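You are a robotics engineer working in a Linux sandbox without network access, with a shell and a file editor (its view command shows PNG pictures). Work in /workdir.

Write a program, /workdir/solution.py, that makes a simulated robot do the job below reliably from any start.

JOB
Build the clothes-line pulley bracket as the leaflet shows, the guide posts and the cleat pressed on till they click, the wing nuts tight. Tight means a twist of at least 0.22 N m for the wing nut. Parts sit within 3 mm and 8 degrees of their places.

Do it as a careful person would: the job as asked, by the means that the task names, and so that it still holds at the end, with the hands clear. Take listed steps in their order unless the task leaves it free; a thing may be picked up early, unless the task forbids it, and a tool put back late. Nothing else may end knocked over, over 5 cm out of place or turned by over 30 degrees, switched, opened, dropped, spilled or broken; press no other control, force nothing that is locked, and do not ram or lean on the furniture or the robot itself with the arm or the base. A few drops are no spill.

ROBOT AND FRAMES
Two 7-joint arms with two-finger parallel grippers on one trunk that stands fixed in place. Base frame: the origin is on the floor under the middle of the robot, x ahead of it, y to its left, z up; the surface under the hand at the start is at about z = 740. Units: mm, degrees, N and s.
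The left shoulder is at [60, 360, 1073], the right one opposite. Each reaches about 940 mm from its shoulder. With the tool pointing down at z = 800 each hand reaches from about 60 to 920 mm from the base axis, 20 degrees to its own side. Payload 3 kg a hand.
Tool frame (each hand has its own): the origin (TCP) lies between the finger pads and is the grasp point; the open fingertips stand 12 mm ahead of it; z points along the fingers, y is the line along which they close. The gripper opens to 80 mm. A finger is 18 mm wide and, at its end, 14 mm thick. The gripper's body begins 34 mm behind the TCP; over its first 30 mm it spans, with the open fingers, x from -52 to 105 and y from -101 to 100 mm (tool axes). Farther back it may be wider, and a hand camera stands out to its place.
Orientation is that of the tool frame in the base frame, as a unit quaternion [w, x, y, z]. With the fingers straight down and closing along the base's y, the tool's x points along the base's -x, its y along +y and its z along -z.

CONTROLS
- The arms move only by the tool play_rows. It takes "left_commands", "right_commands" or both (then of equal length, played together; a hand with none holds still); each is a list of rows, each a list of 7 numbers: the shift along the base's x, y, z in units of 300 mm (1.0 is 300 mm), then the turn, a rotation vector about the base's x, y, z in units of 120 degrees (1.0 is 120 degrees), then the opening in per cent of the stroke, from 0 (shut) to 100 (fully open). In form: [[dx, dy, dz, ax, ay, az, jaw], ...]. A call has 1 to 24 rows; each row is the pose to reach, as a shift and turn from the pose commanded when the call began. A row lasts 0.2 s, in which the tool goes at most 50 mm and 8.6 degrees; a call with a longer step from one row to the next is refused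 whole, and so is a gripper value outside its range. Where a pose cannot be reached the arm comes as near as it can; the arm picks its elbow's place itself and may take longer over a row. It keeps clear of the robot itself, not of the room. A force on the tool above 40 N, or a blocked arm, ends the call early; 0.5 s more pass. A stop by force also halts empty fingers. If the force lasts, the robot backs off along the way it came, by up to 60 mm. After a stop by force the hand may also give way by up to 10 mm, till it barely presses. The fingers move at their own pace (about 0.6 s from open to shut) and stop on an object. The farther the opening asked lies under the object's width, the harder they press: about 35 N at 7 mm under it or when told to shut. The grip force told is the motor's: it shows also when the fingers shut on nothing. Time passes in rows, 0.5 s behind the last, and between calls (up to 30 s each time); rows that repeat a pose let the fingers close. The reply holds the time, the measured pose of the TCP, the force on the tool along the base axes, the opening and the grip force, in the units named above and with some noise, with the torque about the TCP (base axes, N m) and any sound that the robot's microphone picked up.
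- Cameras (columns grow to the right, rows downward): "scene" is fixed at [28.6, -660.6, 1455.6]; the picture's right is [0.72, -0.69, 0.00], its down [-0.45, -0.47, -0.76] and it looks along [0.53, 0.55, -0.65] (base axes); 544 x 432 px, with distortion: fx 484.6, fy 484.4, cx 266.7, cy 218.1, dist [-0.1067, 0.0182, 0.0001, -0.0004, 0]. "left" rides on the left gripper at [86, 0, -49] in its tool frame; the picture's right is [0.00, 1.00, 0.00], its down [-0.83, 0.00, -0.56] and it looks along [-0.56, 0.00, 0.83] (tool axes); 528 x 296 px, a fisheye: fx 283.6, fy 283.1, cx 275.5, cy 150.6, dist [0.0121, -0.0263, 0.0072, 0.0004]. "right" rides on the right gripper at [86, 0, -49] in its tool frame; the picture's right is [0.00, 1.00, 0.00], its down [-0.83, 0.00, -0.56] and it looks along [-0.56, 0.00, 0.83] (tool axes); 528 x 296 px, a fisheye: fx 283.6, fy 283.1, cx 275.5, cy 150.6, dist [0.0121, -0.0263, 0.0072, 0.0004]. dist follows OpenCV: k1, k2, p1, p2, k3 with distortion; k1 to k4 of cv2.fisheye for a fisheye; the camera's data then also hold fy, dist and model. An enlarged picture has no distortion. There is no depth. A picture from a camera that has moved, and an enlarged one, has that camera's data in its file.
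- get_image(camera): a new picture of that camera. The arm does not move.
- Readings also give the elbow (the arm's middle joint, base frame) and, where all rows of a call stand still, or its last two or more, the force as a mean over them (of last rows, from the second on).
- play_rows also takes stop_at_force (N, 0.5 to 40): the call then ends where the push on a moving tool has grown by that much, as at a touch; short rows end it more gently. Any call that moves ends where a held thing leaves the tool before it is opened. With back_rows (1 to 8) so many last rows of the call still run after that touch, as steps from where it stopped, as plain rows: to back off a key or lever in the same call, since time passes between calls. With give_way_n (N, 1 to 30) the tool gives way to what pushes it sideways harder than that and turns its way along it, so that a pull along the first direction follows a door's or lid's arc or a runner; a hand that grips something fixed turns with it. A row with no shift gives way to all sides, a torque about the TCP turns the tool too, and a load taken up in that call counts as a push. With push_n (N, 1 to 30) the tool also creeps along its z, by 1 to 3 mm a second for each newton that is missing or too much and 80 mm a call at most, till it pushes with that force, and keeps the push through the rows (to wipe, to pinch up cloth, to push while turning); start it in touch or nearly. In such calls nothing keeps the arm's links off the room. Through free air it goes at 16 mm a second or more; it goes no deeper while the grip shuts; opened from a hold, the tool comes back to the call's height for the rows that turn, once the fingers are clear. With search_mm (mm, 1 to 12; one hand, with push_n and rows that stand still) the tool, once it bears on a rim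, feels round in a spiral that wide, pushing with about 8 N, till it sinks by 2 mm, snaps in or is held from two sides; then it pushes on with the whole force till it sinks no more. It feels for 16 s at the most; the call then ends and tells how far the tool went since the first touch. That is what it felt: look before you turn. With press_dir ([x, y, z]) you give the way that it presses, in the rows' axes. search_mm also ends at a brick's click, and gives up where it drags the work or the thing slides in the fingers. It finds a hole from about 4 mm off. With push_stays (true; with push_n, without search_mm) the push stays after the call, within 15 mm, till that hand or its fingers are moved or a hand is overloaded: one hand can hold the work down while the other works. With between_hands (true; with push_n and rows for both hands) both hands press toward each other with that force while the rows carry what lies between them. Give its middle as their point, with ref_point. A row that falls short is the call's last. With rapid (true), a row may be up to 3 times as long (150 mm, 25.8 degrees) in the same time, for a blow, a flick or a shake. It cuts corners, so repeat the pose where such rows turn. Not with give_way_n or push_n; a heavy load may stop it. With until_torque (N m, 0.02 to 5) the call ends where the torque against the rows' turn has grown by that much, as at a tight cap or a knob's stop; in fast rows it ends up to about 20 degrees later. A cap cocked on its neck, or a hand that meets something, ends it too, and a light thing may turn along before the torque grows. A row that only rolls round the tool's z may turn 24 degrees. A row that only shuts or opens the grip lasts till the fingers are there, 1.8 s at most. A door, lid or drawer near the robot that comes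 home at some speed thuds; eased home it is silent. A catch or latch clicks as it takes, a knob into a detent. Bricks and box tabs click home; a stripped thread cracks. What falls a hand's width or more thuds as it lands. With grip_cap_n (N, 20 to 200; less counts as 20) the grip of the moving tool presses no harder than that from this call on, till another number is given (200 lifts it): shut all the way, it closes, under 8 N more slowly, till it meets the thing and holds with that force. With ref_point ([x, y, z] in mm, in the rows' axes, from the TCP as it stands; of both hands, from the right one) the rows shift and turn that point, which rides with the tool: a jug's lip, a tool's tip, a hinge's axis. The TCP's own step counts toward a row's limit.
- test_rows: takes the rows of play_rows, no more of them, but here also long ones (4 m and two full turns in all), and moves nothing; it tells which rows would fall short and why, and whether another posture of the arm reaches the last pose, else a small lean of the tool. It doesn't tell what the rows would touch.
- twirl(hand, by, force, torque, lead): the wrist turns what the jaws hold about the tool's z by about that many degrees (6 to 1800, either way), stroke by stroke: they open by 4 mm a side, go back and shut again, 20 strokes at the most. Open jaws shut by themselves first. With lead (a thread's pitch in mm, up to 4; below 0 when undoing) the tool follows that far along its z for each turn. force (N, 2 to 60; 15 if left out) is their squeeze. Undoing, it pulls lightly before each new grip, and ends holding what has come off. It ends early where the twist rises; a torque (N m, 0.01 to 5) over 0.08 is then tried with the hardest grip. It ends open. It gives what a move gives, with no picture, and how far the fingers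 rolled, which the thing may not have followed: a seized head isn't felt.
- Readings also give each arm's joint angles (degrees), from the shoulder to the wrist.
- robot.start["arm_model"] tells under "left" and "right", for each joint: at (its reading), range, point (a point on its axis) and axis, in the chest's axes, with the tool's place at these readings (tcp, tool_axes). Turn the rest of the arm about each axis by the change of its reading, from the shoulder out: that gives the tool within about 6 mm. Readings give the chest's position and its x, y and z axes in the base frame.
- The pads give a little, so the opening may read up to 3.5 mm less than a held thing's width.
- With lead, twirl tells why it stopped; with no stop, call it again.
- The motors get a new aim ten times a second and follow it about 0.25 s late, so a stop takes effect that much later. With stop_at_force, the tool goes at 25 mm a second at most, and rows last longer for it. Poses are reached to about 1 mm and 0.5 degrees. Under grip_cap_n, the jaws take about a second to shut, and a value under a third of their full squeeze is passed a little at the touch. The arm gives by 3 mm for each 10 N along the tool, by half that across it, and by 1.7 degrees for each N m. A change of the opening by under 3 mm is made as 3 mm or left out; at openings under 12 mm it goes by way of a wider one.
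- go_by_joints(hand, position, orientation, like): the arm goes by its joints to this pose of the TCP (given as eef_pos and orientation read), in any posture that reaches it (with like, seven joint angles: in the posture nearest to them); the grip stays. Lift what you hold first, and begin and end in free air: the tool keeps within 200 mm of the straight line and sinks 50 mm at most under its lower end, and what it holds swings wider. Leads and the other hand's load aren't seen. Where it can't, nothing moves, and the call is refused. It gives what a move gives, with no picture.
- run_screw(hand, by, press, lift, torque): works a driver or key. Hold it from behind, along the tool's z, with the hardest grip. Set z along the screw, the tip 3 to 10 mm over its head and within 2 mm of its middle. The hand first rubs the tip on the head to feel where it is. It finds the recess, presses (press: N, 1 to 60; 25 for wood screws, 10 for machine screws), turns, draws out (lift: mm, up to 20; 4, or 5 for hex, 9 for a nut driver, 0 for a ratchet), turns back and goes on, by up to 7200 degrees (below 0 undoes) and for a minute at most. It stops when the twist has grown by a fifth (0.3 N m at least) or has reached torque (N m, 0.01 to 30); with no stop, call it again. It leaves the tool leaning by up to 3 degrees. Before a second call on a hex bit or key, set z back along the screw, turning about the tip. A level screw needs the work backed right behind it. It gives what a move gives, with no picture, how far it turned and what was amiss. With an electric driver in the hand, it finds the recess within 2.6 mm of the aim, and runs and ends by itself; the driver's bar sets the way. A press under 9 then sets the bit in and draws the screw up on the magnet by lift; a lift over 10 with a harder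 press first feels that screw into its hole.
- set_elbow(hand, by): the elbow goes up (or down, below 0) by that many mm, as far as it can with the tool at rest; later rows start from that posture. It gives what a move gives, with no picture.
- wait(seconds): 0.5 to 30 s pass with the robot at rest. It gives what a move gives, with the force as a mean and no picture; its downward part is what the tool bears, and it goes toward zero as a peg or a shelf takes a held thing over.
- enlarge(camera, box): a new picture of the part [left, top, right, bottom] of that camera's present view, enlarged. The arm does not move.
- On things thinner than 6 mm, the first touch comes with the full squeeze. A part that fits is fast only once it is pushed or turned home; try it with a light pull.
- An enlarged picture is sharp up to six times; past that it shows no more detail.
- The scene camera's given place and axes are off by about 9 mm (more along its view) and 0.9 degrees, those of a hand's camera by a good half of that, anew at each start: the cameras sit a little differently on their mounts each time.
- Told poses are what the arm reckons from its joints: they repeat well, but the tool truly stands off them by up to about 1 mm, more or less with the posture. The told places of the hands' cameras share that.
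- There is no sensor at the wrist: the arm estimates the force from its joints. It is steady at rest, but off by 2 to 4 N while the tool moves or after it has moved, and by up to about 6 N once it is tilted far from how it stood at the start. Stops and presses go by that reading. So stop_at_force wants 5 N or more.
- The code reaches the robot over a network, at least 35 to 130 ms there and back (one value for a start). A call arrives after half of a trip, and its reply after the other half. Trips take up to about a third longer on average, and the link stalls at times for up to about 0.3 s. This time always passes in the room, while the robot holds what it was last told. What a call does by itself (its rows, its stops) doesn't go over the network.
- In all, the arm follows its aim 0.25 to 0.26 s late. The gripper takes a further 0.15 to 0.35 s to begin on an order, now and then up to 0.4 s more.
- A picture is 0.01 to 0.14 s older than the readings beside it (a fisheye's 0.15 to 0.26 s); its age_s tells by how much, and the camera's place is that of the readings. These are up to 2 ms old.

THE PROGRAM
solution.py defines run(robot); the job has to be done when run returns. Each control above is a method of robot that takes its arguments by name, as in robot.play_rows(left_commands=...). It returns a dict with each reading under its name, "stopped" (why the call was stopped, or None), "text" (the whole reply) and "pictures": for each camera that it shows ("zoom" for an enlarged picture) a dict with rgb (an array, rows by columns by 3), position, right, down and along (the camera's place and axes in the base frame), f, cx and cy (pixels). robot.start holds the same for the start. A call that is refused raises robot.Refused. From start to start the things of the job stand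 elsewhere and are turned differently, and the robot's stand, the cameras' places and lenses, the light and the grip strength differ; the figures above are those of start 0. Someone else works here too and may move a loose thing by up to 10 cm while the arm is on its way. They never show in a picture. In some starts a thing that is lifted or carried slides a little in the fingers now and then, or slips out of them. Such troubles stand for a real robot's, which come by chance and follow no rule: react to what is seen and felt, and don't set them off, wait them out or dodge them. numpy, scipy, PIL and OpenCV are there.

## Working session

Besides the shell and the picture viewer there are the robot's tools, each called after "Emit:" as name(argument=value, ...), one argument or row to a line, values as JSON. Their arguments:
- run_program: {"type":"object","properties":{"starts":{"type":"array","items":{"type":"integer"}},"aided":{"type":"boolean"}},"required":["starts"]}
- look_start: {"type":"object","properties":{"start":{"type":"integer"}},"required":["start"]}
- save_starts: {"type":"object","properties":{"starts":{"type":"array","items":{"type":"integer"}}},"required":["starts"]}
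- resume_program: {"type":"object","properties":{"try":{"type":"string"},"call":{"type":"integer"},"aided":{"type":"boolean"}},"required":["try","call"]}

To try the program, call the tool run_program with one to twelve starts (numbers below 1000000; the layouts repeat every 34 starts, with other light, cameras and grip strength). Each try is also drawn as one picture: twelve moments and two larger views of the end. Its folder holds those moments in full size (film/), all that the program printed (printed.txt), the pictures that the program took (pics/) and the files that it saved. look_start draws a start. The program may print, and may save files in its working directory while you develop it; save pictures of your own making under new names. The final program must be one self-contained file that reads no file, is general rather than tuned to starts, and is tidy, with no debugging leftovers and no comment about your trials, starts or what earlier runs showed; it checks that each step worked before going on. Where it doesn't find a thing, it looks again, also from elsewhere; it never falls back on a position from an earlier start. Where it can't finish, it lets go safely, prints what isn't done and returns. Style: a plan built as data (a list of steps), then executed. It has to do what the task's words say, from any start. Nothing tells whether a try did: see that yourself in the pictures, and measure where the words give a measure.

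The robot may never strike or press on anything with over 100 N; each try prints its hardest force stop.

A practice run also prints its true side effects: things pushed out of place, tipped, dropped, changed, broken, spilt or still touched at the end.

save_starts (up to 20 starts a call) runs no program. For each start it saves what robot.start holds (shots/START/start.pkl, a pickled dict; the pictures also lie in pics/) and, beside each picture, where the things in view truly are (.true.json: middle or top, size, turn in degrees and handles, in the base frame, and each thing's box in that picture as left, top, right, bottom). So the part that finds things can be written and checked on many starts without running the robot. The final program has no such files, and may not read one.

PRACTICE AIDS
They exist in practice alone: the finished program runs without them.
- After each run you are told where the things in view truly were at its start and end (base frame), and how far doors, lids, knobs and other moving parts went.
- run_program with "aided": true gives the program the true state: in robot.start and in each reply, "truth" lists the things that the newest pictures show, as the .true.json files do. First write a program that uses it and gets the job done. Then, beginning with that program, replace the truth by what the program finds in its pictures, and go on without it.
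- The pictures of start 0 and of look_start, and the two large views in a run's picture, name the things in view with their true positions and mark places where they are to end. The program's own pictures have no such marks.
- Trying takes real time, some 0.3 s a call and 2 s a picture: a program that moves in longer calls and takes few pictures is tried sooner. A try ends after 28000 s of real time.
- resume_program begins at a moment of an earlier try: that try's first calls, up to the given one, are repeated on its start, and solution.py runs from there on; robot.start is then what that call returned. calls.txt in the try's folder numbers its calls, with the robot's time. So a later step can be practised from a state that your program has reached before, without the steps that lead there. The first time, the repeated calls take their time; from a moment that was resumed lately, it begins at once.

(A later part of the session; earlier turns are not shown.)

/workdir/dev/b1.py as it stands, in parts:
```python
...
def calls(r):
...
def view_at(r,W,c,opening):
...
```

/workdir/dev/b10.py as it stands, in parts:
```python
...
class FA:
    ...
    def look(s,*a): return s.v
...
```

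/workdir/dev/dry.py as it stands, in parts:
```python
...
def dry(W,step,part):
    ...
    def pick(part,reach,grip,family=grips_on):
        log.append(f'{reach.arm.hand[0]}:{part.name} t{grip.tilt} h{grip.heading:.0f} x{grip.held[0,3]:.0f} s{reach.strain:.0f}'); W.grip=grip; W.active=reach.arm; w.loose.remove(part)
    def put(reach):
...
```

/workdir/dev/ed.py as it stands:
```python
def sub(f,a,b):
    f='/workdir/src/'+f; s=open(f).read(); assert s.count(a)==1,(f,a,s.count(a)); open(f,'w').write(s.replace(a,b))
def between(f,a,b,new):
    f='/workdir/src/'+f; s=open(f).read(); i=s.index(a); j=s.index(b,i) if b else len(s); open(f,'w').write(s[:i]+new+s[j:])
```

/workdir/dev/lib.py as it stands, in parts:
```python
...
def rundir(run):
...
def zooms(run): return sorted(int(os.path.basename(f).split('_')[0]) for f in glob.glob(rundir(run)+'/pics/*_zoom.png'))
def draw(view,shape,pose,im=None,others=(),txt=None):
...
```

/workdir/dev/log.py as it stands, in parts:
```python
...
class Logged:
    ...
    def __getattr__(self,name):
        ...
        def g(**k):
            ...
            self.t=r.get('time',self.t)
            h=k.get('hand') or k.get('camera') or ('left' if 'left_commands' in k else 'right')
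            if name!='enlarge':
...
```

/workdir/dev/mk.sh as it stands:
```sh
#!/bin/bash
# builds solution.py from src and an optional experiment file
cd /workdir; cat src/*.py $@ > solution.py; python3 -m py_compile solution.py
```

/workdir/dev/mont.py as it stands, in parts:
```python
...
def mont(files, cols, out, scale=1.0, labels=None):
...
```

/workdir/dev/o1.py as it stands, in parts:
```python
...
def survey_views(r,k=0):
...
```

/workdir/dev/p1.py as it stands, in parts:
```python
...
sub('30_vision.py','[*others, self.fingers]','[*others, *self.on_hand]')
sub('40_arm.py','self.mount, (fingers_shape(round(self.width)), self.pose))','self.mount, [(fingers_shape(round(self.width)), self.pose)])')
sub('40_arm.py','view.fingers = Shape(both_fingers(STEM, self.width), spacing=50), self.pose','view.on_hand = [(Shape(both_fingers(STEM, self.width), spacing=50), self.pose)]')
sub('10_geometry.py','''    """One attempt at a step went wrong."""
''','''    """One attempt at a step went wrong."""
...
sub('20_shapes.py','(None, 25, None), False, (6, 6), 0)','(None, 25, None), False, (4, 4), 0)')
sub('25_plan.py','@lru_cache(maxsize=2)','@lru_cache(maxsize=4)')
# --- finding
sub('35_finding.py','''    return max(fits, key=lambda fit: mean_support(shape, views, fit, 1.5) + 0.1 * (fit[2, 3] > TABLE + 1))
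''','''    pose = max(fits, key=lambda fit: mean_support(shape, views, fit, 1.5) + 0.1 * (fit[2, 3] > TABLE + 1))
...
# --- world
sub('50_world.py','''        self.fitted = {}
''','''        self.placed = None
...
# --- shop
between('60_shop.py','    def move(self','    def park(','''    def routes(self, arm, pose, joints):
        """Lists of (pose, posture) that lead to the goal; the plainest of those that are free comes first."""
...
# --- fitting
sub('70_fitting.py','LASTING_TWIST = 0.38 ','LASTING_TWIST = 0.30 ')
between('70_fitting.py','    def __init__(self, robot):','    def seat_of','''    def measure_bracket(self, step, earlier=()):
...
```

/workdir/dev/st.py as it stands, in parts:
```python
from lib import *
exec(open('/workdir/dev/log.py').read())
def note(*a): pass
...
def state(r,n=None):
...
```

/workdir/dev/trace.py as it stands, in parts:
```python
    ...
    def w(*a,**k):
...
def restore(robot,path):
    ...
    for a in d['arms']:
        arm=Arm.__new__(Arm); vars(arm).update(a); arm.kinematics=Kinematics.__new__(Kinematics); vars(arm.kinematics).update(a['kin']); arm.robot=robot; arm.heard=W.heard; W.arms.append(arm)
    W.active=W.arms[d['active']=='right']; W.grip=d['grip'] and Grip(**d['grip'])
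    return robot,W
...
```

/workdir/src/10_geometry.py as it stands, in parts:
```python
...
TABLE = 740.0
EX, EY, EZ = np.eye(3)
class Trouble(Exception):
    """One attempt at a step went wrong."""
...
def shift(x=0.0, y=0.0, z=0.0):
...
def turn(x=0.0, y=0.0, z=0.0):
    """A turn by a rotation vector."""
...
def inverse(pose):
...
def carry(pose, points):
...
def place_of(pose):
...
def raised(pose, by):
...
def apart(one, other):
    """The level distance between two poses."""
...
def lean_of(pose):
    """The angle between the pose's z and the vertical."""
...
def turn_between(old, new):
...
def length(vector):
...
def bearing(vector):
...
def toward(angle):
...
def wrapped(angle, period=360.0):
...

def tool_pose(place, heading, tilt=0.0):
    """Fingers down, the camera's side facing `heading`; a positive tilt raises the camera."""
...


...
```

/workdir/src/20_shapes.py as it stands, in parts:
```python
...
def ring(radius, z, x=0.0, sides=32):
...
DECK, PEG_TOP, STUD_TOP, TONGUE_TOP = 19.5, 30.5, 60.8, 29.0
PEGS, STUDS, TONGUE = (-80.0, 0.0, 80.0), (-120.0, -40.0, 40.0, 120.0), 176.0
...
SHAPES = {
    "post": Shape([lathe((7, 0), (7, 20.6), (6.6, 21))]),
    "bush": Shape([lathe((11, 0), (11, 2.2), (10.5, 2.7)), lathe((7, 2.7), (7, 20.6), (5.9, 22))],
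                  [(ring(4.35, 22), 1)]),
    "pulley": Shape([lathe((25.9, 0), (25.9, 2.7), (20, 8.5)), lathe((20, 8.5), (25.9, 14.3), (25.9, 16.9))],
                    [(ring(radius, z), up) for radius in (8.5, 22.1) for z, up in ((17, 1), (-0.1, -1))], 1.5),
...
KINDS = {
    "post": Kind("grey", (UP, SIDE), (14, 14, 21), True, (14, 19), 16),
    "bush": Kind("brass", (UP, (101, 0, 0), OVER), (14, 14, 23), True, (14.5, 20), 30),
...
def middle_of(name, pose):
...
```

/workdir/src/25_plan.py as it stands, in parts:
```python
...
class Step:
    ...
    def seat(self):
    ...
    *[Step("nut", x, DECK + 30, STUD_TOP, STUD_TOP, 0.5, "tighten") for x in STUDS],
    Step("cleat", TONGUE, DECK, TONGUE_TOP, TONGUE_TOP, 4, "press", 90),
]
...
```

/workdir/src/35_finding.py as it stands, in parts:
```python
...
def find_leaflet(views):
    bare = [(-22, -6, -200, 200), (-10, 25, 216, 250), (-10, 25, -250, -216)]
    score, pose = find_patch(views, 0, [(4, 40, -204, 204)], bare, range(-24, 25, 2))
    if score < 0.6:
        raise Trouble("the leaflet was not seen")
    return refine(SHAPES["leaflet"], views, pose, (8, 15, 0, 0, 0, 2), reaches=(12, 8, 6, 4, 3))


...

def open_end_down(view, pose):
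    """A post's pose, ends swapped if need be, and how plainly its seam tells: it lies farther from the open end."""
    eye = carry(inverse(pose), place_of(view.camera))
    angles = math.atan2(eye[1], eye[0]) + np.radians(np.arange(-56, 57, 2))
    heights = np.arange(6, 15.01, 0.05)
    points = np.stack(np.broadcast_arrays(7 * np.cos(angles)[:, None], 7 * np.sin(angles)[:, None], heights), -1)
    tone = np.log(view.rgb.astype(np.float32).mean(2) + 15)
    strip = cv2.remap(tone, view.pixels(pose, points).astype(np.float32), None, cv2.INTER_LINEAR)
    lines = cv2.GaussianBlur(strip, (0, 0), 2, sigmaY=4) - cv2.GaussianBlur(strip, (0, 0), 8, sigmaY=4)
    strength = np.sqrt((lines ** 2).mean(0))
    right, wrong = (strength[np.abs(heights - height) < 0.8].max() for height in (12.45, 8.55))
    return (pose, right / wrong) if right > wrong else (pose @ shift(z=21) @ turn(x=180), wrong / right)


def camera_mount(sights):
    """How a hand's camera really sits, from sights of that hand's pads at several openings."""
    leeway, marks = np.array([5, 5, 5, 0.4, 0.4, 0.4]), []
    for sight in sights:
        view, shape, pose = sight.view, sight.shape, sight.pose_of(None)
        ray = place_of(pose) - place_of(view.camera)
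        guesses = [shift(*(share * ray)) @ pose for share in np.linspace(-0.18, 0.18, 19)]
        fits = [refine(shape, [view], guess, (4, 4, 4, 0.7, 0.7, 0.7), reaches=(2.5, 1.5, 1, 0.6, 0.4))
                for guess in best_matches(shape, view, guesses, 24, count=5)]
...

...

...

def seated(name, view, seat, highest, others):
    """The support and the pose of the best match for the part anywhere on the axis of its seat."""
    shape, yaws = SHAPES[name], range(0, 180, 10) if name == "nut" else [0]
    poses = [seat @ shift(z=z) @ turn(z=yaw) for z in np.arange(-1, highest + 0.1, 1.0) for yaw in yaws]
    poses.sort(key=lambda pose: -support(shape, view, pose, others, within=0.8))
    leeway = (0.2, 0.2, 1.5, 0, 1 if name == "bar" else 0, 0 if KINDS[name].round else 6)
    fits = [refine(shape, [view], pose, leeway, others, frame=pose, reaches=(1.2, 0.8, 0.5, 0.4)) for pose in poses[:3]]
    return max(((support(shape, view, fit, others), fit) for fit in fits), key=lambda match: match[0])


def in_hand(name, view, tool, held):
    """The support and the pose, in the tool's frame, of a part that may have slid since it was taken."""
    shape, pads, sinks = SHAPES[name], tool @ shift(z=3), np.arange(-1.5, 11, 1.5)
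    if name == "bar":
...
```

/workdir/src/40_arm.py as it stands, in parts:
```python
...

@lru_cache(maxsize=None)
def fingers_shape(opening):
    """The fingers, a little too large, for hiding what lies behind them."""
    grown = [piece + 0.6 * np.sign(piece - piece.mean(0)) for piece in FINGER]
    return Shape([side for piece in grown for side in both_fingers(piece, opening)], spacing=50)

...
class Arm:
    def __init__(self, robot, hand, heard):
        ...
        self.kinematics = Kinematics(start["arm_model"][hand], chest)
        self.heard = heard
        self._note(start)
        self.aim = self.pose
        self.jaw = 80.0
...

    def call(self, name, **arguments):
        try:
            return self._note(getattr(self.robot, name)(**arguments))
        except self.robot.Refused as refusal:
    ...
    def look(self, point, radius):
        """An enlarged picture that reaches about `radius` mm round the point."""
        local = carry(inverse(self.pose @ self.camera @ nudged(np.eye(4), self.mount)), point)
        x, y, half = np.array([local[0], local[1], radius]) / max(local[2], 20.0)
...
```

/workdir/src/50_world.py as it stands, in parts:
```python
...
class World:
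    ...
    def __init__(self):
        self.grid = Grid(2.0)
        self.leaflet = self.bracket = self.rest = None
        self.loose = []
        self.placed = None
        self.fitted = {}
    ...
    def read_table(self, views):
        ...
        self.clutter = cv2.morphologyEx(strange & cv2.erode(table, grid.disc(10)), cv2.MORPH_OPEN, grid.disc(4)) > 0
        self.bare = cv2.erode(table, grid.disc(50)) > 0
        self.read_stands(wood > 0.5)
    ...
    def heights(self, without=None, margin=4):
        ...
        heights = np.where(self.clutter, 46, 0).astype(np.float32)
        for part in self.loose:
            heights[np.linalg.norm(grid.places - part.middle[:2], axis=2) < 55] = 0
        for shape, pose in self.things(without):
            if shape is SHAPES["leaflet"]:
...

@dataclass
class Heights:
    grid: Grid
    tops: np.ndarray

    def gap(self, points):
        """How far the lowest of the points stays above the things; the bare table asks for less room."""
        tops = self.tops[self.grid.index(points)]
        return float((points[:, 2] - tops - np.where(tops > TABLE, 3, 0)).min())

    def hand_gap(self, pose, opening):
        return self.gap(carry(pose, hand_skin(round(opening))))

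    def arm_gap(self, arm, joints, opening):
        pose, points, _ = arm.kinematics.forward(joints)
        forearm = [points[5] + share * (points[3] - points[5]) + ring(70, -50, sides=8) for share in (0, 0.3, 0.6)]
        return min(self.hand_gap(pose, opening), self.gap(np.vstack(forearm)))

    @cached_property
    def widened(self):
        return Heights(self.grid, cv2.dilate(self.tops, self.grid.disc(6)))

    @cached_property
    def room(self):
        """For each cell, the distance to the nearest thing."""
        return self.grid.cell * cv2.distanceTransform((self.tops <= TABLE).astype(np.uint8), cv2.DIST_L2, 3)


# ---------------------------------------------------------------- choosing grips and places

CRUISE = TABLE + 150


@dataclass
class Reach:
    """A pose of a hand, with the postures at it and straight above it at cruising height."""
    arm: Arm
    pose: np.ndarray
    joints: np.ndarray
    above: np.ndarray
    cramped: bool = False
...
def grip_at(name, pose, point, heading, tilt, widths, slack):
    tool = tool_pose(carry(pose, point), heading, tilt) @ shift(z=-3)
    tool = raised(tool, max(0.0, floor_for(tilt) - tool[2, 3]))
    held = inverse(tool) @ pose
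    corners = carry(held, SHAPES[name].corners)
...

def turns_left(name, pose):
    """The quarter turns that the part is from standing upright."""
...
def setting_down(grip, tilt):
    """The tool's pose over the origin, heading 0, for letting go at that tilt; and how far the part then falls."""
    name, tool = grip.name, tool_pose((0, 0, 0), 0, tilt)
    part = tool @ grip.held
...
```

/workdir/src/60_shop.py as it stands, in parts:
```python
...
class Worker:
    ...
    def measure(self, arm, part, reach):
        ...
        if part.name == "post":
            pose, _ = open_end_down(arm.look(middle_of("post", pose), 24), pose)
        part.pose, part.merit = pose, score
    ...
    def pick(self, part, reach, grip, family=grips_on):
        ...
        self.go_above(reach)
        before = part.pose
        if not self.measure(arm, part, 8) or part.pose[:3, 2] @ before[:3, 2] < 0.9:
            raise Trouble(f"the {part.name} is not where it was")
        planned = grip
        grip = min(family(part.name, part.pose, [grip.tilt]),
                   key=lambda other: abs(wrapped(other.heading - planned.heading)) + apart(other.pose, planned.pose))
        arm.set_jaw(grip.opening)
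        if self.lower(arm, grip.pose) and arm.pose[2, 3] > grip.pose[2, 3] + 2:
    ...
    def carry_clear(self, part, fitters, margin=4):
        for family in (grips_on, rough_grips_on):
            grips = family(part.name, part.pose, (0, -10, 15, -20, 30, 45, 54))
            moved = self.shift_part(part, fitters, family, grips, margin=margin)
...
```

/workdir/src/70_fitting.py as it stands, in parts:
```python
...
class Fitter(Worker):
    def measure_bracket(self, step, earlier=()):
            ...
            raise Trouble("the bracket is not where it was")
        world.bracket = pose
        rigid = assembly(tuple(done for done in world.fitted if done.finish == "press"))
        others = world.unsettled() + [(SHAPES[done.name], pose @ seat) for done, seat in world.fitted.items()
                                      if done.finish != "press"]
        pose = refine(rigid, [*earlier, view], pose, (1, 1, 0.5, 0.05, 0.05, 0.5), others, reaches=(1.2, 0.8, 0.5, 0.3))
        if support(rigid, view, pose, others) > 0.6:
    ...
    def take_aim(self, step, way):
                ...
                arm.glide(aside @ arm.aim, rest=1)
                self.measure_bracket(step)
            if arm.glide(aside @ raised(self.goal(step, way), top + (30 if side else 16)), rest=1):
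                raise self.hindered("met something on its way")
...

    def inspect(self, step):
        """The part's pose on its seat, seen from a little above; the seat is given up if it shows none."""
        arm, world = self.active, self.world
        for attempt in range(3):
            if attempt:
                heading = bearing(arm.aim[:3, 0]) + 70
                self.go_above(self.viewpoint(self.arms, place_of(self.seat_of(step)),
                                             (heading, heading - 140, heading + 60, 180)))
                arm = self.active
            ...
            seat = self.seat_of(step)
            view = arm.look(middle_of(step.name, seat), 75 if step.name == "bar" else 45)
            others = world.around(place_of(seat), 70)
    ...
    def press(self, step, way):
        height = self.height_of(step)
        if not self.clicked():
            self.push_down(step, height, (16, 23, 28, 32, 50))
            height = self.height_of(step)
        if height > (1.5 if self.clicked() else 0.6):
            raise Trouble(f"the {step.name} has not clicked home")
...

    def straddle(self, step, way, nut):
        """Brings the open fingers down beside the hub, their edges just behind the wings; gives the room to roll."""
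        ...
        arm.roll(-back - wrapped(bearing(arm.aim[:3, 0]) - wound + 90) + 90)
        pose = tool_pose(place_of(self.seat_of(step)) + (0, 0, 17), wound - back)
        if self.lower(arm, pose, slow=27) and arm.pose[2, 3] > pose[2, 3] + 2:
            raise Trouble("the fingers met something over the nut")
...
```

View /workdir/a.png

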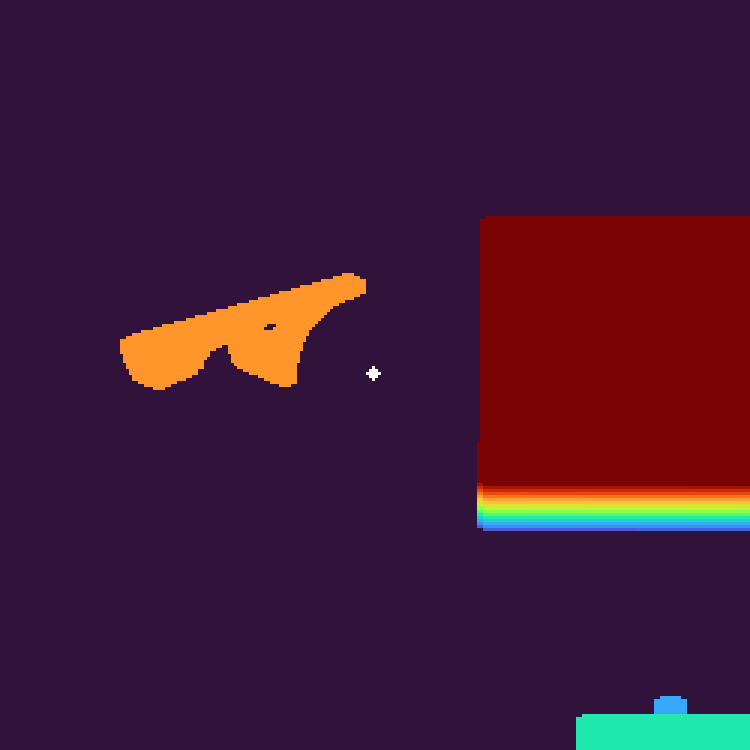

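```bash
cd /workdir/dev; cat > /tmp/e.py <<'E'
import sys; sys.path.insert(0,'/workdir/dev')
from ed import *
# lean
between('10_geometry.py','def tool_pose','\n\n# ---','''def tool_pose(place, heading, tilt=0.0, slant=0.0):
    """Fingers down, the camera's side facing `heading`; a positive tilt raises the camera, a slant one finger."""
    return shift(*place) @ turn(z=heading) @ turn(y=-tilt) @ turn(x=slant) @ np.diag([1.0, -1.0, -1.0, 1.0])
''')
between('40_arm.py','@lru_cache(maxsize=None)\ndef floor_for','\n\nSTIFF','''@lru_cache(maxsize=None)
def floor_for(tilt, slant, opening):
    """The lowest height of the TCP at which the hand stays off the table."""
    return TABLE + 1.2 - carry(tool_pose((0, 0, 0), 0, tilt, slant), hand_skin(opening))[:, 2].min()
''')
between('50_world.py','@dataclass\nclass Grip','def turns_left','''@dataclass
class Grip:
    name: str
    pose: np.ndarray
    tilt: float
    slant: float
    widths: tuple           # the least and the most between the pads when they hold
    opening: int            # on the way down
    held: np.ndarray        # the part's pose in the tool's frame
    taken: np.ndarray       # the same when the fingers shut

    @property
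    def cost(self):
        return 0.3 * abs(self.tilt) + abs(self.slant) + (0.8 * abs(self.held[0, 3]) if self.name == "bar" else 0)


def grips_on(name, pose, tilts, slants=(0,)):
    """Every grip that meets the part squarely."""
    kind, lean = KINDS[name], lean_of(pose)
    waist = kind.waists[0] if lean < 45 else kind.waists[1] if lean < 150 else 7
    if not kind.round:
        closings = [(bearing(pose[:3, axis]), width, waist) for axis, width in enumerate(kind.widths[:2]) if width]
    elif 45 < lean < 135:
        closings = [(bearing(pose[:3, 2]) + 90, kind.widths[0], waist)]
    else:
        closings = [(angle, kind.widths[0], waist) for angle in range(0, 180, 15)]
    if 75 < lean < 105:
        closings.append((bearing(pose[:3, 2]), kind.widths[2], kind.widths[2] / 2))
    offsets = range(-32, 33, 8) if name == "bar" else [0]
    return [grip_at(name, pose, (x, 0, z), closing + side, tilt, slant, width - 4.5, 15)
            for tilt in tilts for slant in slants for closing, width, z in closings
            for side in (-90, 90) for x in offsets]


def rough_grips_on(name, pose, tilts):
    """Tight grips from every side, good enough for carrying the part out of a corner."""
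    middle = carry(inverse(pose), middle_of(name, pose))
    grips = [grip_at(name, pose, middle, heading, tilt, 0, 1.5, 8) for tilt in tilts for heading in range(0, 360, 10)]
    return [grip for grip in grips if grip.opening < 75]


def slanted_grips_on(name, pose, tilts):
    """Grips that lean the hand's wide body away from something tall."""
    return grips_on(name, pose, tilts, (-20, -14, -8, 8, 14, 20))


def grip_at(name, pose, point, heading, tilt, slant, least, slack):
    tool = tool_pose(carry(pose, point), heading, tilt, slant) @ shift(z=-3)
    span = 2 * np.abs(carry(inverse(tool) @ pose, SHAPES[name].corners)[:, 1]).max()
    opening = round(span + slack)
    tool = raised(tool, max(0.0, floor_for(tilt, slant, opening) - tool[2, 3]))
    held = inverse(tool) @ pose
    return Grip(name, tool, tilt, slant, (least, span + 2.5), opening, held, held)


''')
sub('50_world.py','name, tool = grip.name, tool_pose((0, 0, 0), 0, tilt)','name, tool = grip.name, tool_pose((0, 0, 0), 0, tilt, grip.slant)')
sub('50_world.py','floor_for(tilt) - tool[2, 3])\n    return raised','floor_for(tilt, grip.slant, grip.opening) - tool[2, 3])\n    return raised')
sub('60_shop.py','''        planned = grip
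        grip = min(family(part.name, part.pose, [grip.tilt]),
                   key=lambda other: abs(wrapped(other.heading - planned.heading)) + apart(other.pose, planned.pose))
''','''        planned = grip.pose
        grip = min(family(part.name, part.pose, [grip.tilt]),
                   key=lambda other: length(turn_between(other.pose, planned)) + apart(other.pose, planned))
''')
sub('60_shop.py','''        before = part.pose
        if not self.measure(arm, part, 8) or part.pose[:3, 2] @ before[:3, 2] < 0.9:
            raise''','''        axis = part.pose[:3, 2]
        found = self.measure(arm, part, 8)
        alike = part.pose[:3, 2] @ axis
        if not found or (abs(alike) if part.name == "pulley" else alike) < 0.9:
            raise''')
sub('60_shop.py','''        for family in (grips_on, rough_grips_on):
''','''        self.shunned.append(part.middle)
        for family in (grips_on, rough_grips_on, slanted_grips_on):
''')
# clutter
sub('50_world.py','''        for part in self.loose:
            heights[np.linalg.norm(grid.places - part.middle[:2], axis=2) < 55] = 0
''','')
sub('50_world.py','''        self.bare = cv2.erode(table''','''        for part in self.loose:
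            self.clutter &= np.linalg.norm(grid.places - part.middle[:2], axis=2) > (0 if part.name == "bar" else 55)
        self.bare = cv2.erode(table''')
sub('50_world.py','> (0 if part.name == "bar" else 55)','> 55')
# leaflet
sub('35_finding.py','[(4, 40, -204, 204)], bare','[(4, 90, -204, 204)], bare')
# post ends
between('35_finding.py','def open_end_down','def camera_mount','''def open_end_down(view, pose):
    """A post's pose, ends swapped if need be: the open end shows a hole, and the seam lies farther from it."""
    pose = refine(SHAPES["post"], [view], pose, (2, 2, 0, 0, 0, 0))
    eye = carry(inverse(pose), place_of(view.camera))
    tone = cv2.GaussianBlur(np.log(view.rgb.astype(np.float32).mean(2) + 15), (0, 0), 1)

    def tones(points):
        return cv2.remap(tone, view.pixels(pose, points).astype(np.float32), None, cv2.INTER_LINEAR)

    if abs(eye[2]) > 0.9 * length(eye):
        closed = tones(np.array([ring(radius, 21 * (eye[2] > 0)) for radius in range(1, 6)])).std() < 0.13
        right = closed == (eye[2] > 0)
    else:
        side = tones(np.array([[7 * toward(bearing(eye) + angle) + z * EZ for z in np.arange(6, 15, 0.05)]
                               for angle in range(-56, 57, 2)]))
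        lines = cv2.GaussianBlur(side, (0, 0), 2, sigmaY=4) - cv2.GaussianBlur(side, (0, 0), 8, sigmaY=4)
        low, high = (half.max() for half in np.array_split((lines ** 2).mean(0)[20:-20], 2))
        right = high > low
    return pose if right else pose @ shift(z=21) @ turn(x=180)


''')
sub('60_shop.py','pose, _ = open_end_down(','pose = open_end_down(')
# settle
sub('40_arm.py','''        self.heard = heard
''','''        self.heard = heard
        self.settled = True
''')
sub('40_arm.py','''    def call(self, name, **arguments):
''','''    def call(self, name, **arguments):
        self.settled = name == "wait"
''')
sub('40_arm.py','''        """An enlarged picture that reaches about `radius` mm round the point."""
''','''        """An enlarged picture that reaches about `radius` mm round the point, taken with the arm at rest."""
        if not self.settled:
            self.call("wait", seconds=0.5)
''')
# press
sub('70_fitting.py','''        if not self.clicked():
            self.push_down(step, height, (16, 23, 28, 32, 50))
            height = self.height_of(step)
''','''        for _ in range(2):
            if not self.clicked():
                self.push_down(step, height, (16, 23, 28, 32, 50))
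                height = self.height_of(step)
''')
sub('25_plan.py','Step("cleat", TONGUE, DECK,','Step("cleat", TONGUE, DECK + 0.6,')
E
python3 /tmp/e.py; grep -n "heading" ../src/50_world.py ../src/60_shop.py ../src/70_fitting.py | grep -i "grip\." ; sed -i "s/^_wrap(None,'open_end_down'.*//" trace.py; sed -i 's/ h{grip.heading:.0f}/ h{bearing(grip.pose[:3,0]):.0f} sl{grip.slant}/' dry.py
sed -i "s/W.grip=d\['grip'\] and Grip(\*\*d\['grip'\])/W.grip=None/; s/arm.robot=robot;/arm.robot=robot; arm.settled=False;/" trace.py
sed -i "s/h=k.get('hand') or k.get('camera') or ('left' if 'left_commands' in k else 'right')/h=k.get('hand') or k.get('camera') or ('left' if 'left_commands' in k else 'right' if 'right_commands' in k else getattr(self,'h','left')); self.h=h/" log.py
cat > b1x.py <<'E'
from o1 import *
for f in sorted(glob.glob('/workdir/runs/02[36]_start*')):
    r=(int(f.split('/')[-1][:3]),int(f.split('start')[1])); vs=survey_views(r)
    bare = [(-22, -6, -200, 200), (-10, 25, 216, 250), (-10, 25, -250, -216)]
    avoid=[]; o=[]
    for k in range(2):
        s,p=find_patch(vs, 0, [(4, 90, -204, 204)], bare, range(-24, 25, 2),avoid); q=refine(SHAPES["leaflet"], vs, p, (8, 15, 0, 0, 0, 2), reaches=(12, 8, 6, 4, 3)); o.append(f'{s:.2f} {q[0,3]:.0f},{q[1,3]:.0f} {mean_support(SHAPES["leaflet"],vs,q,4):.2f}'); avoid.append((p,(-20,200,-210,210)))
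    print(r[1],o)
E
python3 b1x.py
```

```text
35 ['1.00 793,-1 0.97', '0.70 985,7 0.49']
38 ['0.99 843,-34 0.96', '0.54 552,-625 0.61']
40 ['0.99 786,95 0.96', '0.68 503,-518 0.60']
43 ['1.00 800,26 0.98', '0.65 995,-82 0.43']
45 ['0.99 890,-29 0.96', '0.58 602,-626 0.66']
48 ['0.96 843,94 0.92', '0.68 551,-524 0.61']
51 ['1.00 793,-52 0.98', '0.58 987,-47 0.51']
55 ['1.00 827,-0 1.00', '0.49 1031,4 0.45']
58 ['0.93 792,93 0.87', '0.68 503,-517 0.58']
62 ['0.98 846,189 0.93', '0.73 551,-486 0.77']
63 ['1.00 788,-11 0.87', '0.55 504,-629 0.53']
66 ['0.99 785,-60 0.99', '0.50 977,-61 0.55']
100 ['0.99 785,-54 0.94', '0.57 988,-111 0.47']
69 ['1.00 795,0 0.98', '0.63 1005,266 0.74']
73 ['1.00 794,0 0.98', '0.64 991,6 0.45']
74 ['0.98 785,94 0.96', '0.68 503,-517 0.63']
75 ['1.00 777,22 0.95', '0.63 966,7 0.52']
76 ['1.00 777,71 0.92', '0.68 503,-518 0.64']
77 ['1.00 798,26 0.99', '0.59 504,-580 0.57']
78 ['1.00 792,69 0.97', '0.60 502,-584 0.56']
81 ['1.00 724,-53 0.97', '0.63 927,-50 0.43']
84 ['1.00 792,-1 0.99', '0.57 992,-97 0.45']
86 ['0.98 790,111 0.94', '0.68 505,-523 0.58']
87 ['1.00 796,-37 0.98', '0.60 992,-28 0.55']
```

```bash
cd /workdir/dev; cat > /tmp/e.py <<'E'
import sys; sys.path.insert(0,'/workdir/dev')
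from ed import *
sub('35_finding.py','''    if score < 0.6:
        raise Trouble("the leaflet''','''    if score < 0.8:
        raise Trouble("the leaflet''')
sub('50_world.py','''        self.leaflet = self.bracket = self.rest = None
''','''        self.leaflet = self.bracket = self.rest = None
        self.berth = None       # where the bracket stood at first
''')
sub('70_fitting.py','''            world.bracket = pose
        return view
''','''            world.bracket = pose
        if world.berth is None:
            world.berth = world.bracket
        return view
''')
sub('70_fitting.py','''        pose = tool_pose(place_of(self.seat_of(step)) + (0, 0, 17), wound - back)
''','''        pose = tool_pose(place_of(self.seat_of(step)) + (*self.homeward(step), 17), wound - back)
''')
sub('70_fitting.py','''    def straddle(self''','''    def homeward(self, step):
        """Strokes drag the bracket toward the hand's axis, so that is set a little toward where it first stood."""
        return np.clip(0.15 * ((self.world.berth - self.world.bracket) @ step.seat)[:2, 3], -2, 2)

    def straddle(self''')
E
python3 /tmp/e.py; cat > b1x.py <<'E'
from dry import *
W=state((26,81),405); w=W.world; p=[p for p in w.loose if p.name=='bar'][0]
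print(dry(W,PLAN[11],p))
E
python3 b1x.py; cat exp7.py | head -30
```

```text
r:bar t-10 h-100 sl8 x-7 s30 ->316,252/0 r:bar t0 h-90 sl0 x0 s1 (1s)

def run(robot):
    robot=Logged(robot); W=Fitter(robot); W.survey(); h=W.world.heights(); g=W.world.grid
    arm=W.arms[0]
    near=(np.abs(g.places[...,0]-560)<120)&(np.abs(g.places[...,1]-380)<150)&W.world.bare
    room=np.minimum(h.room,np.roll(h.room,60,axis=0))*near
    place=np.array([560.,470.])
    for tilt,roll in ((60,0),(68,0),(74,0),(62,15),(62,-15),(66,28),(66,-28),(50,38),(50,-38),(0,33),(0,62),(0,-62),(-33,0)):
        opts=[]
        for heading in range(0,360,15):
            pose=tool_pose((*place,CRUISE),heading,tilt)@turn(x=roll)
            if not -10<bearing(pose[:3,2])<75: continue
            low=moved_to(pose,np.r_[place,TABLE+15]); jl=arm.kinematics.posture(low)
            j=None if jl is None else arm.kinematics.solve(pose,jl,relax=False)
            if j is not None: opts.append((arm.kinematics.strain(j)+arm.kinematics.strain(jl),heading,pose,j))
        if not opts: note('PROBE',tilt,roll,'no ik'); continue
        _,heading,pose,j=min(opts,key=lambda o:o[0])
        model=-carry(moved_to(pose,np.zeros(3)),hand_skin(0))[:,2].min()
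        try:
            W.go(arm,pose,j); arm.set_jaw(0)
            arm.glide(moved_to(pose,np.r_[place,TABLE+model+10]),rest=1)
            st=arm.glide(moved_to(pose,np.r_[place,TABLE-2]),step=2.5,stop_at_force=6)
            note('PROBE',tilt,roll,'down',(-pose[2,:3]).round(3).tolist(),'model %.1f real %.1f'%(model,arm.pose[2,3]-TABLE),st,arm.force)
            arm.glide(pose)
        except Trouble as e: note('PROBE',tilt,roll,e)
```

```bash
cd /workdir; cat dev/r11.py; cat > dev/res.py <<'E'

def run(robot):
    robot,W=restore(robot,'/workdir/runs/026_start81/state404.pkl')
    for a in W.arms: a.robot=robot
    for step in PLAN[11:13]: carry_out(W,step)
    W.stand_clear()
E
bash dev/mk.sh dev/log.py dev/trace.py dev/res.py; sed -n 404,405p runs/026_start81/calls.txt | cut -c1-120
```

```text
import sys; sys.path.insert(0,'/workdir/dev')
from lib import *
import ast
def load(s):
    r=(11,s); zm=zmap(r); out={'left':{}, 'right':{}}
    for l in open(rundir(r)+'/log.txt'):
        if l.startswith('BAR'): bar=np.array(ast.literal_eval(l[4:]))
        if l.startswith('BRK'): brk=np.array(ast.literal_eval(l[4:]))
        if l.startswith('TAG'):
            _,h,t,n,w,p=l.split(' ',5); tool=np.array(ast.literal_eval(p))
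            v=View(pic(r,zm[int(n)]),np.zeros(6),(fingers_shape(round(float(w))),tool)); v.tool=tool; v.width=float(w)
            out[h].setdefault(t,[]).append(v)
    return bar,brk,out
if __name__=='__main__':
    ims=[]
    for s in (0,3):
        bar,brk,o=load(s)
        for v in o['right']['fing']: ims.append(g(v.rgb[:,:,::-1])); print(v.width,v.rgb.shape,v.focal)
    mont(ims,3,'/workdir/a.png')
404 543.0 s enlarge
405 544.4 s play_rows
```

Emit:
resume_program(
  try="026_start81",
  call=404,
)

```text
start 81: the program ran to its end; ended at 1045 s after 391 calls; force stops 0; side effects: none; picture: runs/027_start81/film.png
truly, at the start (base frame, mm): pulley bracket arm middle [545.0, -49.0, 771.0], turned -89.0 degrees; keeper bar middle [661.0, -49.0, 758.0], turned -100.0 degrees; flanged bush middle [379.0, -224.0, 751.0], turned -97.0 degrees; line pulley middle [661.0, 328.0, 748.0], turned -91.0 degrees; flanged bush middle [708.0, -404.0, 751.0], turned 122.0 degrees; line pulley middle [813.0, 371.0, 748.0], turned -175.0 degrees; flanged bush middle [757.0, -311.0, 751.0], turned -163.0 degrees; line pulley middle [622.0, 235.0, 748.0], turned 88.0 degrees; flanged bush middle [714.0, -339.0, 751.0], turned 107.0 degrees; line pulley middle [840.0, 261.0, 748.0], turned 167.0 degrees; wing nut middle [873.0, -316.0, 748.0], turned 26.0 degrees; wing nut middle [397.0, -21.0, 748.0], turned -102.0 degrees; wing nut middle [640.0, -251.0, 748.0], turned 77.0 degrees; wing nut middle [422.0, -270.0, 748.0], turned -18.0 degrees; guide post middle [516.0, 322.0, 747.0], turned 118.0 degrees; guide post middle [710.0, 269.0, 747.0], turned 122.0 degrees
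truly, at the end (base frame, mm): pulley bracket arm middle [546.0, -50.0, 771.0], turned -90.0 degrees; keeper bar middle [545.0, -51.0, 786.0], turned -90.0 degrees; flanged bush middle [545.0, 69.0, 771.0], turned -83.0 degrees; line pulley middle [545.0, -11.0, 771.0], turned -172.0 degrees; flanged bush middle [546.0, -171.0, 771.0], turned 165.0 degrees; line pulley middle [546.0, -172.0, 771.0], turned 115.0 degrees; flanged bush middle [545.0, -11.0, 771.0], turned -166.0 degrees; line pulley middle [545.0, 69.0, 771.0], turned -17.0 degrees; flanged bush middle [546.0, -91.0, 771.0], turned 151.0 degrees; line pulley middle [546.0, -91.0, 771.0], turned 152.0 degrees; wing nut middle [873.0, -316.0, 748.0], turned 26.0 degrees; wing nut middle [545.0, 69.0, 800.0], turned 57.0 degrees; wing nut middle [640.0, -251.0, 748.0], turned 77.0 degrees; wing nut middle [422.0, -270.0, 748.0], turned -18.0 degrees; guide post middle [546.0, -131.0, 771.0], turned -148.0 degrees; guide post middle [546.0, -51.0, 771.0], turned -135.0 degrees
bar at 0 mm: the bar has not gone down
bar at 0 mm: the bar has not gone down
bar at 0 mm: the bar has not gone down
```

```bash
cd /workdir/dev; python3 lg.py 27 81 | grep -v '^#' | cut -c1-170 | head -60
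```

```text
STEP bar 0 call 404 t 0
measure bar True 0.96 (659.6,-49.2,754.0|yaw79.6 lean0.0 to0)
measure bar True 0.99 (660.7,-51.1,754.0|yaw79.7 lean0.0 to0)
pick right bar tilt -10 w=25.1
put (316.4,251.7,740.0|yaw90.0 lean0.0 to0)
measure bar True 0.75 (317.8,252.7,740.0|yaw88.3 lean0.0 to0)
measure bar True 1.00 (318.1,251.9,740.0|yaw88.3 lean0.0 to0)
pick right bar tilt 0 w=24.3
in_hand bar 1.00 [-0.4,0.3,0.3,-0.0,-0.2,-0.0]
measure_bracket (544.6,-50.0,740.2|yaw-89.4 lean0.3 to-53)
measure_bracket (544.9,-50.1,740.2|yaw-89.4 lean0.2 to-75)
measure_bracket (544.8,-50.5,740.2|yaw-89.5 lean0.2 to-78)
in_hand bar 0.97 [-0.0,0.3,0.0,-0.0,0.0,-0.1]
insert foot above seat 0.3
measure_bracket (544.8,-50.8,740.4|yaw-89.4 lean0.2 to-90)
seated bar 0.83 [0.1,0.0,5.8,0.9,0.0,0.1]
measure_bracket (544.8,-50.8,740.7|yaw-89.4 lean0.2 to-102)
seated bar 0.83 [-0.0,0.0,5.6,1.0,0.0,0.1]
TROUBLE 464 the bar has not gone down
survey (544.2,-49.8,740.0|yaw-89.3 lean0.2 to-102) nut:0.84@639,-251/90 nut:0.83@421,-270/90 cleat:0.83@445,-353/90 nut:0.82@396,-22/90 nut:0.75@872,-316/90
STEP bar 0 call 486 t 645.5
measure_bracket (544.6,-51.1,740.6|yaw-89.4 lean0.1 to-120)
seated bar 0.80 [0.0,0.0,7.3,1.0,0.0,0.1]
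measure_bracket (545.0,-51.2,740.5|yaw-89.4 lean0.2 to-134)
seated bar 0.87 [0.0,0.0,5.7,1.1,0.0,0.1]
TROUBLE 501 the bar has not gone down
survey (543.8,-49.9,740.0|yaw-89.2 lean0.2 to-133) cleat:0.93@445,-353/90 nut:0.91@639,-251/90 nut:0.88@394,-22/90 nut:0.87@421,-270/90 nut:0.82@871,-316/90 post:0.63@728
STEP bar 0 call 523 t 689.5
measure_bracket (544.7,-51.2,740.7|yaw-89.4 lean0.2 to-151)
seated bar 0.80 [-0.0,0.0,7.2,0.9,0.0,0.1]
measure_bracket (545.0,-50.6,740.6|yaw-89.4 lean0.2 to-154)
seated bar 0.82 [0.0,-0.0,5.7,0.9,0.0,0.1]
TROUBLE 538 the bar has not gone down
survey (544.2,-49.7,740.0|yaw-89.3 lean0.2 to-154) nut:0.93@421,-270/90 cleat:0.87@445,-353/90 nut:0.86@639,-251/90 nut:0.82@396,-21/90 nut:0.74@872,-317/90 post:0.60@548
STEP bar 0 call 560 t 736.4
measure_bracket (544.9,-51.1,740.6|yaw-89.4 lean0.2 to-162)
seated bar 0.80 [0.0,0.0,7.1,1.1,0.0,0.1]
measure_bracket (545.0,-50.6,740.4|yaw-89.4 lean0.2 to-151)
seated bar 0.97 [0.6,-0.0,0.6,0.0,0.0,-0.1]
STEP nut -120.0 call 575 t 761.2
measure nut True 0.88 (407.1,-23.9,748.4|yaw-101.4 lean90.0 to169)
measure nut True 0.88 (406.7,-23.8,748.4|yaw-101.9 lean90.0 to168)
pick right nut tilt -14 w=38.4
put (340.7,-35.6,740.0|yaw150.0 lean0.0 to0)
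measure nut True 0.78 (341.8,-32.9,740.0|yaw150.2 lean0.0 to0)
measure nut True 0.76 (341.8,-33.8,740.0|yaw150.2 lean0.0 to0)
pick right nut tilt 0 w=38.4
in_hand nut 0.96 [-0.5,0.5,-0.1,-0.0,-0.6,0.0]
measure_bracket (545.3,-49.9,739.7|yaw-89.5 lean0.3 to-62)
measure_bracket (545.5,-50.1,739.4|yaw-89.6 lean0.4 to-58)
in_hand nut 0.96 [0.0,0.4,0.1,-0.0,-0.0,-0.0]
insert foot above seat 7.9
measure_bracket (546.1,-50.1,739.3|yaw-89.5 lean0.6 to-33)
seated nut 0.95 [-0.1,0.3,6.7,0.0,0.0,9.3]
straddle room 65 j=[ 64.  42. -24. 103.  25.  40. -49.]
run_down 5 True
measure_bracket (546.2,-50.4,739.1|yaw-89.5 lean0.7 to-23)
seated nut 0.91 [-0.2,0.4,3.8,0.0,0.0,131.5]
straddle room 187 j=[  46.   39.   -4.  104.    4.   37. -158.]
run_down 4 True
```

```bash
cd /workdir/dev; cat > b1x.py <<'E'
from b1 import *
r=(27,81); W=state(r,490); w=W.world; step=PLAN[11]
L=open(rundir(r)+'/log.txt').read().split('\n'); ims=[]
print(zooms(r)[:3],list(calls(r))[:3])
for i,l in enumerate(L):
    if l.startswith('seated bar'):
        c=int(re.match(r'   #(\d+)',L[i-1])[1]); m=[x for x in L[:i] if x.startswith('measure_bracket')][-1]
        x,y,z,yaw=map(float,re.match(r'measure_bracket \(([-\d.]+),([-\d.]+),([-\d.]+)\|yaw([-\d.]+)',m).groups())
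        w.bracket=shift(x,y,z)@turn(z=yaw); v,_=view_at(r,W,c,40); seat=W.seat_of(step); others=w.around(place_of(seat),70)
        print(c,[round(support(SHAPES['bar'],v,seat@shift(z=z),others,.8),2) for z in range(-1,10)])
        sc,p=seated('bar',v,seat,19,others); print(sc,place_of(p)-place_of(seat))
        if len(ims)<2: ims+=[draw(v,SHAPES['bar'],seat,others=others),draw(v,SHAPES['bar'],p,others=others)]
mont(ims,2,'/workdir/a.png',.9)
E
python3 b1x.py
```

```text
[448, 452, 457] [408, 412, 425]
454 [0.72, 0.6, 0.67, 0.82, 0.84, 0.87, 0.91, 0.92, 0.91, 0.87, 0.82]
0.8078540525831325 [ 0.47 -0.01  2.86]
464 [0.73, 0.64, 0.78, 0.84, 0.81, 0.82, 0.86, 0.89, 0.92, 0.92, 0.88]
0.796269121926896 [ 0.33 -0.02  3.07]
491 [0.71, 0.87, 0.84, 0.78, 0.77, 0.73, 0.73, 0.77, 0.82, 0.87, 0.85]
0.9771597079282923 [0.63 0.04 0.91]
501 [0.86, 0.95, 0.96, 0.85, 0.8, 0.81, 0.83, 0.89, 0.9, 0.91, 0.83]
0.968444867255013 [0.53 0.03 0.35]
528 [0.79, 0.98, 0.98, 0.92, 0.79, 0.69, 0.69, 0.71, 0.75, 0.79, 0.81]
0.9694946973578729 [0.58 0.05 0.29]
538 [0.73, 0.94, 0.97, 0.86, 0.77, 0.79, 0.82, 0.85, 0.87, 0.9, 0.8]
0.983432756736993 [0.54 0.01 0.56]
565 [0.81, 0.96, 0.98, 0.91, 0.83, 0.81, 0.8, 0.75, 0.78, 0.81, 0.86]
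0.9784148449655327 [0.54 0.04 0.46]
575 [0.94, 0.97, 0.98, 0.98, 0.97, 0.95, 0.8, 0.78, 0.7, 0.8, 0.8]
0.9836490536036906 [ 0.39 -0.02  0.61]
```

View /workdir/a.png

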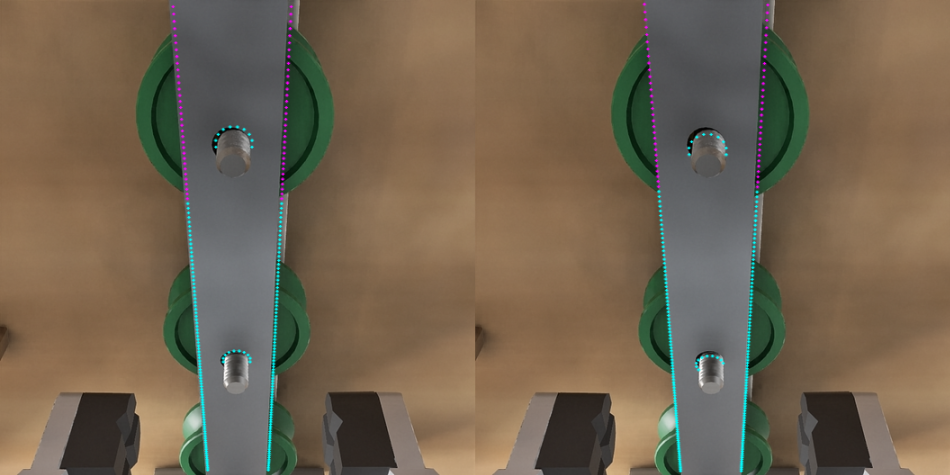

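```bash
cd /workdir/dev; cat > /tmp/e.py <<'E'
import sys; sys.path.insert(0,'/workdir/dev')
from ed import *
between('35_finding.py','def seated','def in_hand','''def seated(name, view, seat, highest, others):
    """The support and the pose of the best match for the part anywhere on the axis of its seat."""
    shape, yaws = SHAPES[name], range(0, 180, 10) if name == "nut" else [0]
    poses = [seat @ shift(z=z) @ turn(z=yaw) for z in np.arange(-1, highest + 0.1, 1.0) for yaw in yaws]
    poses.sort(key=lambda pose: -support(shape, view, pose, others, within=0.8))
    lowest = next(pose for pose in poses if abs(pose[2, 3] - seat[2, 3]) < 1.1)
    leeway = (0.2, 0.2, 1.5, 0, 1 if name == "bar" else 0, 0 if KINDS[name].round else 6)
    fits = [refine(shape, [view], pose, leeway, others, frame=pose, reaches=(1.6, 1.2, 0.8, 0.5, 0.4))
            for pose in [lowest, *poses[:3]]]
    return max(((support(shape, view, fit, others), fit) for fit in fits), key=lambda match: match[0])


''')
between('70_fitting.py','    def inspect','            self.measure_bracket(step)\n            seat','''    def inspect(self, step):
        """The part's pose on its seat, which is given up if it shows none. The bar's height shows from the side."""
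        world = self.world
        for aside in (0, 35, -35):
            if aside or step.name == "bar":
                heading = bearing(world.bracket[:3, 1]) + aside
                self.go_above(self.viewpoint(self.arms, place_of(self.seat_of(step)), (heading, heading + 180)))
''')
sub('70_fitting.py','view = arm.look(middle_of(step.name, seat), 75','view = self.active.look(middle_of(step.name, seat), 75')
E
python3 /tmp/e.py; python3 b1x.py | grep -v '\[0\.[0-9]*,'; python3 lg.py 27 81 | grep -v '^#' | cut -c1-100 | tail -22
```

```text
[448, 452, 457] [408, 412, 425]
0.9843167261887202 [0.77 0.   0.87]
0.9890380671411836 [0.68 0.02 0.38]
0.9762877853580277 [0.63 0.04 0.91]
0.9736134327896212 [0.53 0.04 0.77]
0.9694952192520931 [0.58 0.04 0.29]
0.9834320264122586 [0.54 0.01 0.55]
0.9784149444156283 [0.54 0.04 0.46]
0.9836489879703864 [ 0.39 -0.02  0.61]
twist 0.38
twist 0.44
twist 0.47
snug True
measure_bracket (545.9,-51.8,739.7|yaw-89.6 lean0.6 to-15)
seated nut 0.92 [-0.4,0.4,-0.1,0.0,0.0,169.4]
straddle room 45 j=[ 75.  47. -37. 102.  38.  44. -37.]
twist 0.02
twist -0.03
twist 0.25
twist 0.30
twist 0.42
twist 0.58
twist 0.65
twist 0.58
twist 0.73
twist 0.80
twist 0.91
twist 0.64
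firm_up 26 lasting 0.64
measure_bracket (546.0,-51.8,739.6|yaw-89.5 lean0.5 to-15)
seated nut 0.91 [-0.2,0.3,-0.2,0.0,0.0,146.8]
```

```bash
cd /workdir/runs; grep -h '^measure [a-z]* ' 02[36]_start*/log.txt | awk '{k=$2" "$3; n[k]++; if($3=="True"){ if($4<0.84) a[k]=a[k]" "$4} else a[k]=a[k]" "$4"@"substr($5,1,14)} END{for(k in n) print k,n[k]":"a[k]}' | cut -c1-420; grep -h '^survey' 02[36]_start*/log.txt | tr ' ' '\n' | grep -E '^(post|nut|bush|pulley|cleat)' | awk -F'[:@,/]' '($4<-520||$4>600||$3>950){print $1":"$2"@"$3","$4"/"$5}' | sort -t: -k2 -r | head -24 | tr '\n' ' '
```

```text
bar True 67: 0.72 0.72 0.71
pulley True 207:
bush True 226:
nut True 281: 0.74 0.78 0.71 0.73 0.73 0.81 0.81 0.83 0.83 0.82 0.80 0.74 0.80 0.77 0.79 0.73 0.76 0.76 0.73 0.75 0.76 0.73 0.78 0.78 0.78 0.79 0.77 0.77 0.80 0.74 0.74 0.75 0.72 0.75 0.76 0.72 0.73 0.73 0.73 0.75 0.77 0.75 0.77 0.80 0.74 0.75 0.77 0.74 0.77 0.78 0.77 0.77 0.76 0.74 0.80 0.76 0.78 0.76 0.77 0.77 0.78 0.77 0.71 0.70 0.71 0.76 0.75 0.75 0.76 0.74 0.76 0.75 0.77 0.80 0.76 0.76 0.76 0.76 0.76 0.75 0.80 0
cleat True 51:
post True 362: 0.83 0.83 0.83 0.82 0.83 0.82 0.82 0.82 0.81 0.82 0.81 0.82 0.80 0.81 0.82 0.82 0.83 0.83 0.83 0.83 0.83 0.83 0.82 0.82 0.82 0.82 0.82 0.82 0.83 0.83 0.82 0.82 0.82 0.80 0.82 0.82 0.81 0.82 0.81 0.82 0.81 0.82 0.82 0.83 0.83 0.64 0.62 0.82 0.82 0.83 0.83 0.83 0.83 0.83 0.83 0.83 0.82 0.83 0.83 0.83 0.83 0.83 0.83 0.82 0.82 0.82 0.81 0.82 0.82 0.82 0.82 0.82 0.82 0.82 0.83 0.83 0.81 0.82 0.83 0.83 0.83 
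post False 1: 0.71@(812.4,-325.7,
post:0.82@940,-682/90 post:0.79@510,-660/0 post:0.76@801,-603/90 post:0.76@734,-698/90 post:0.74@734,-706/90 post:0.74@581,-568/90 post:0.72@784,-653/90 post:0.72@654,-657/0 post:0.71@734,-697/90 post:0.71@1007,367/90 post:0.69@784,-651/90 nut:0.69@733,-704/0 post:0.69@510,-689/90 post:0.69@509,-634/90 cleat:0.69@1036,181/180 post:0.68@847,-592/90 post:0.68@784,-650/90 post:0.68@669,-661/90 post:0.67@832,-695/90 post:0.67@721,-614/90 post:0.67@671,-658/90 post:0.67@511,-656/0 cleat:0.67@1020,185/0 post:0.66@726,-548/90 
```

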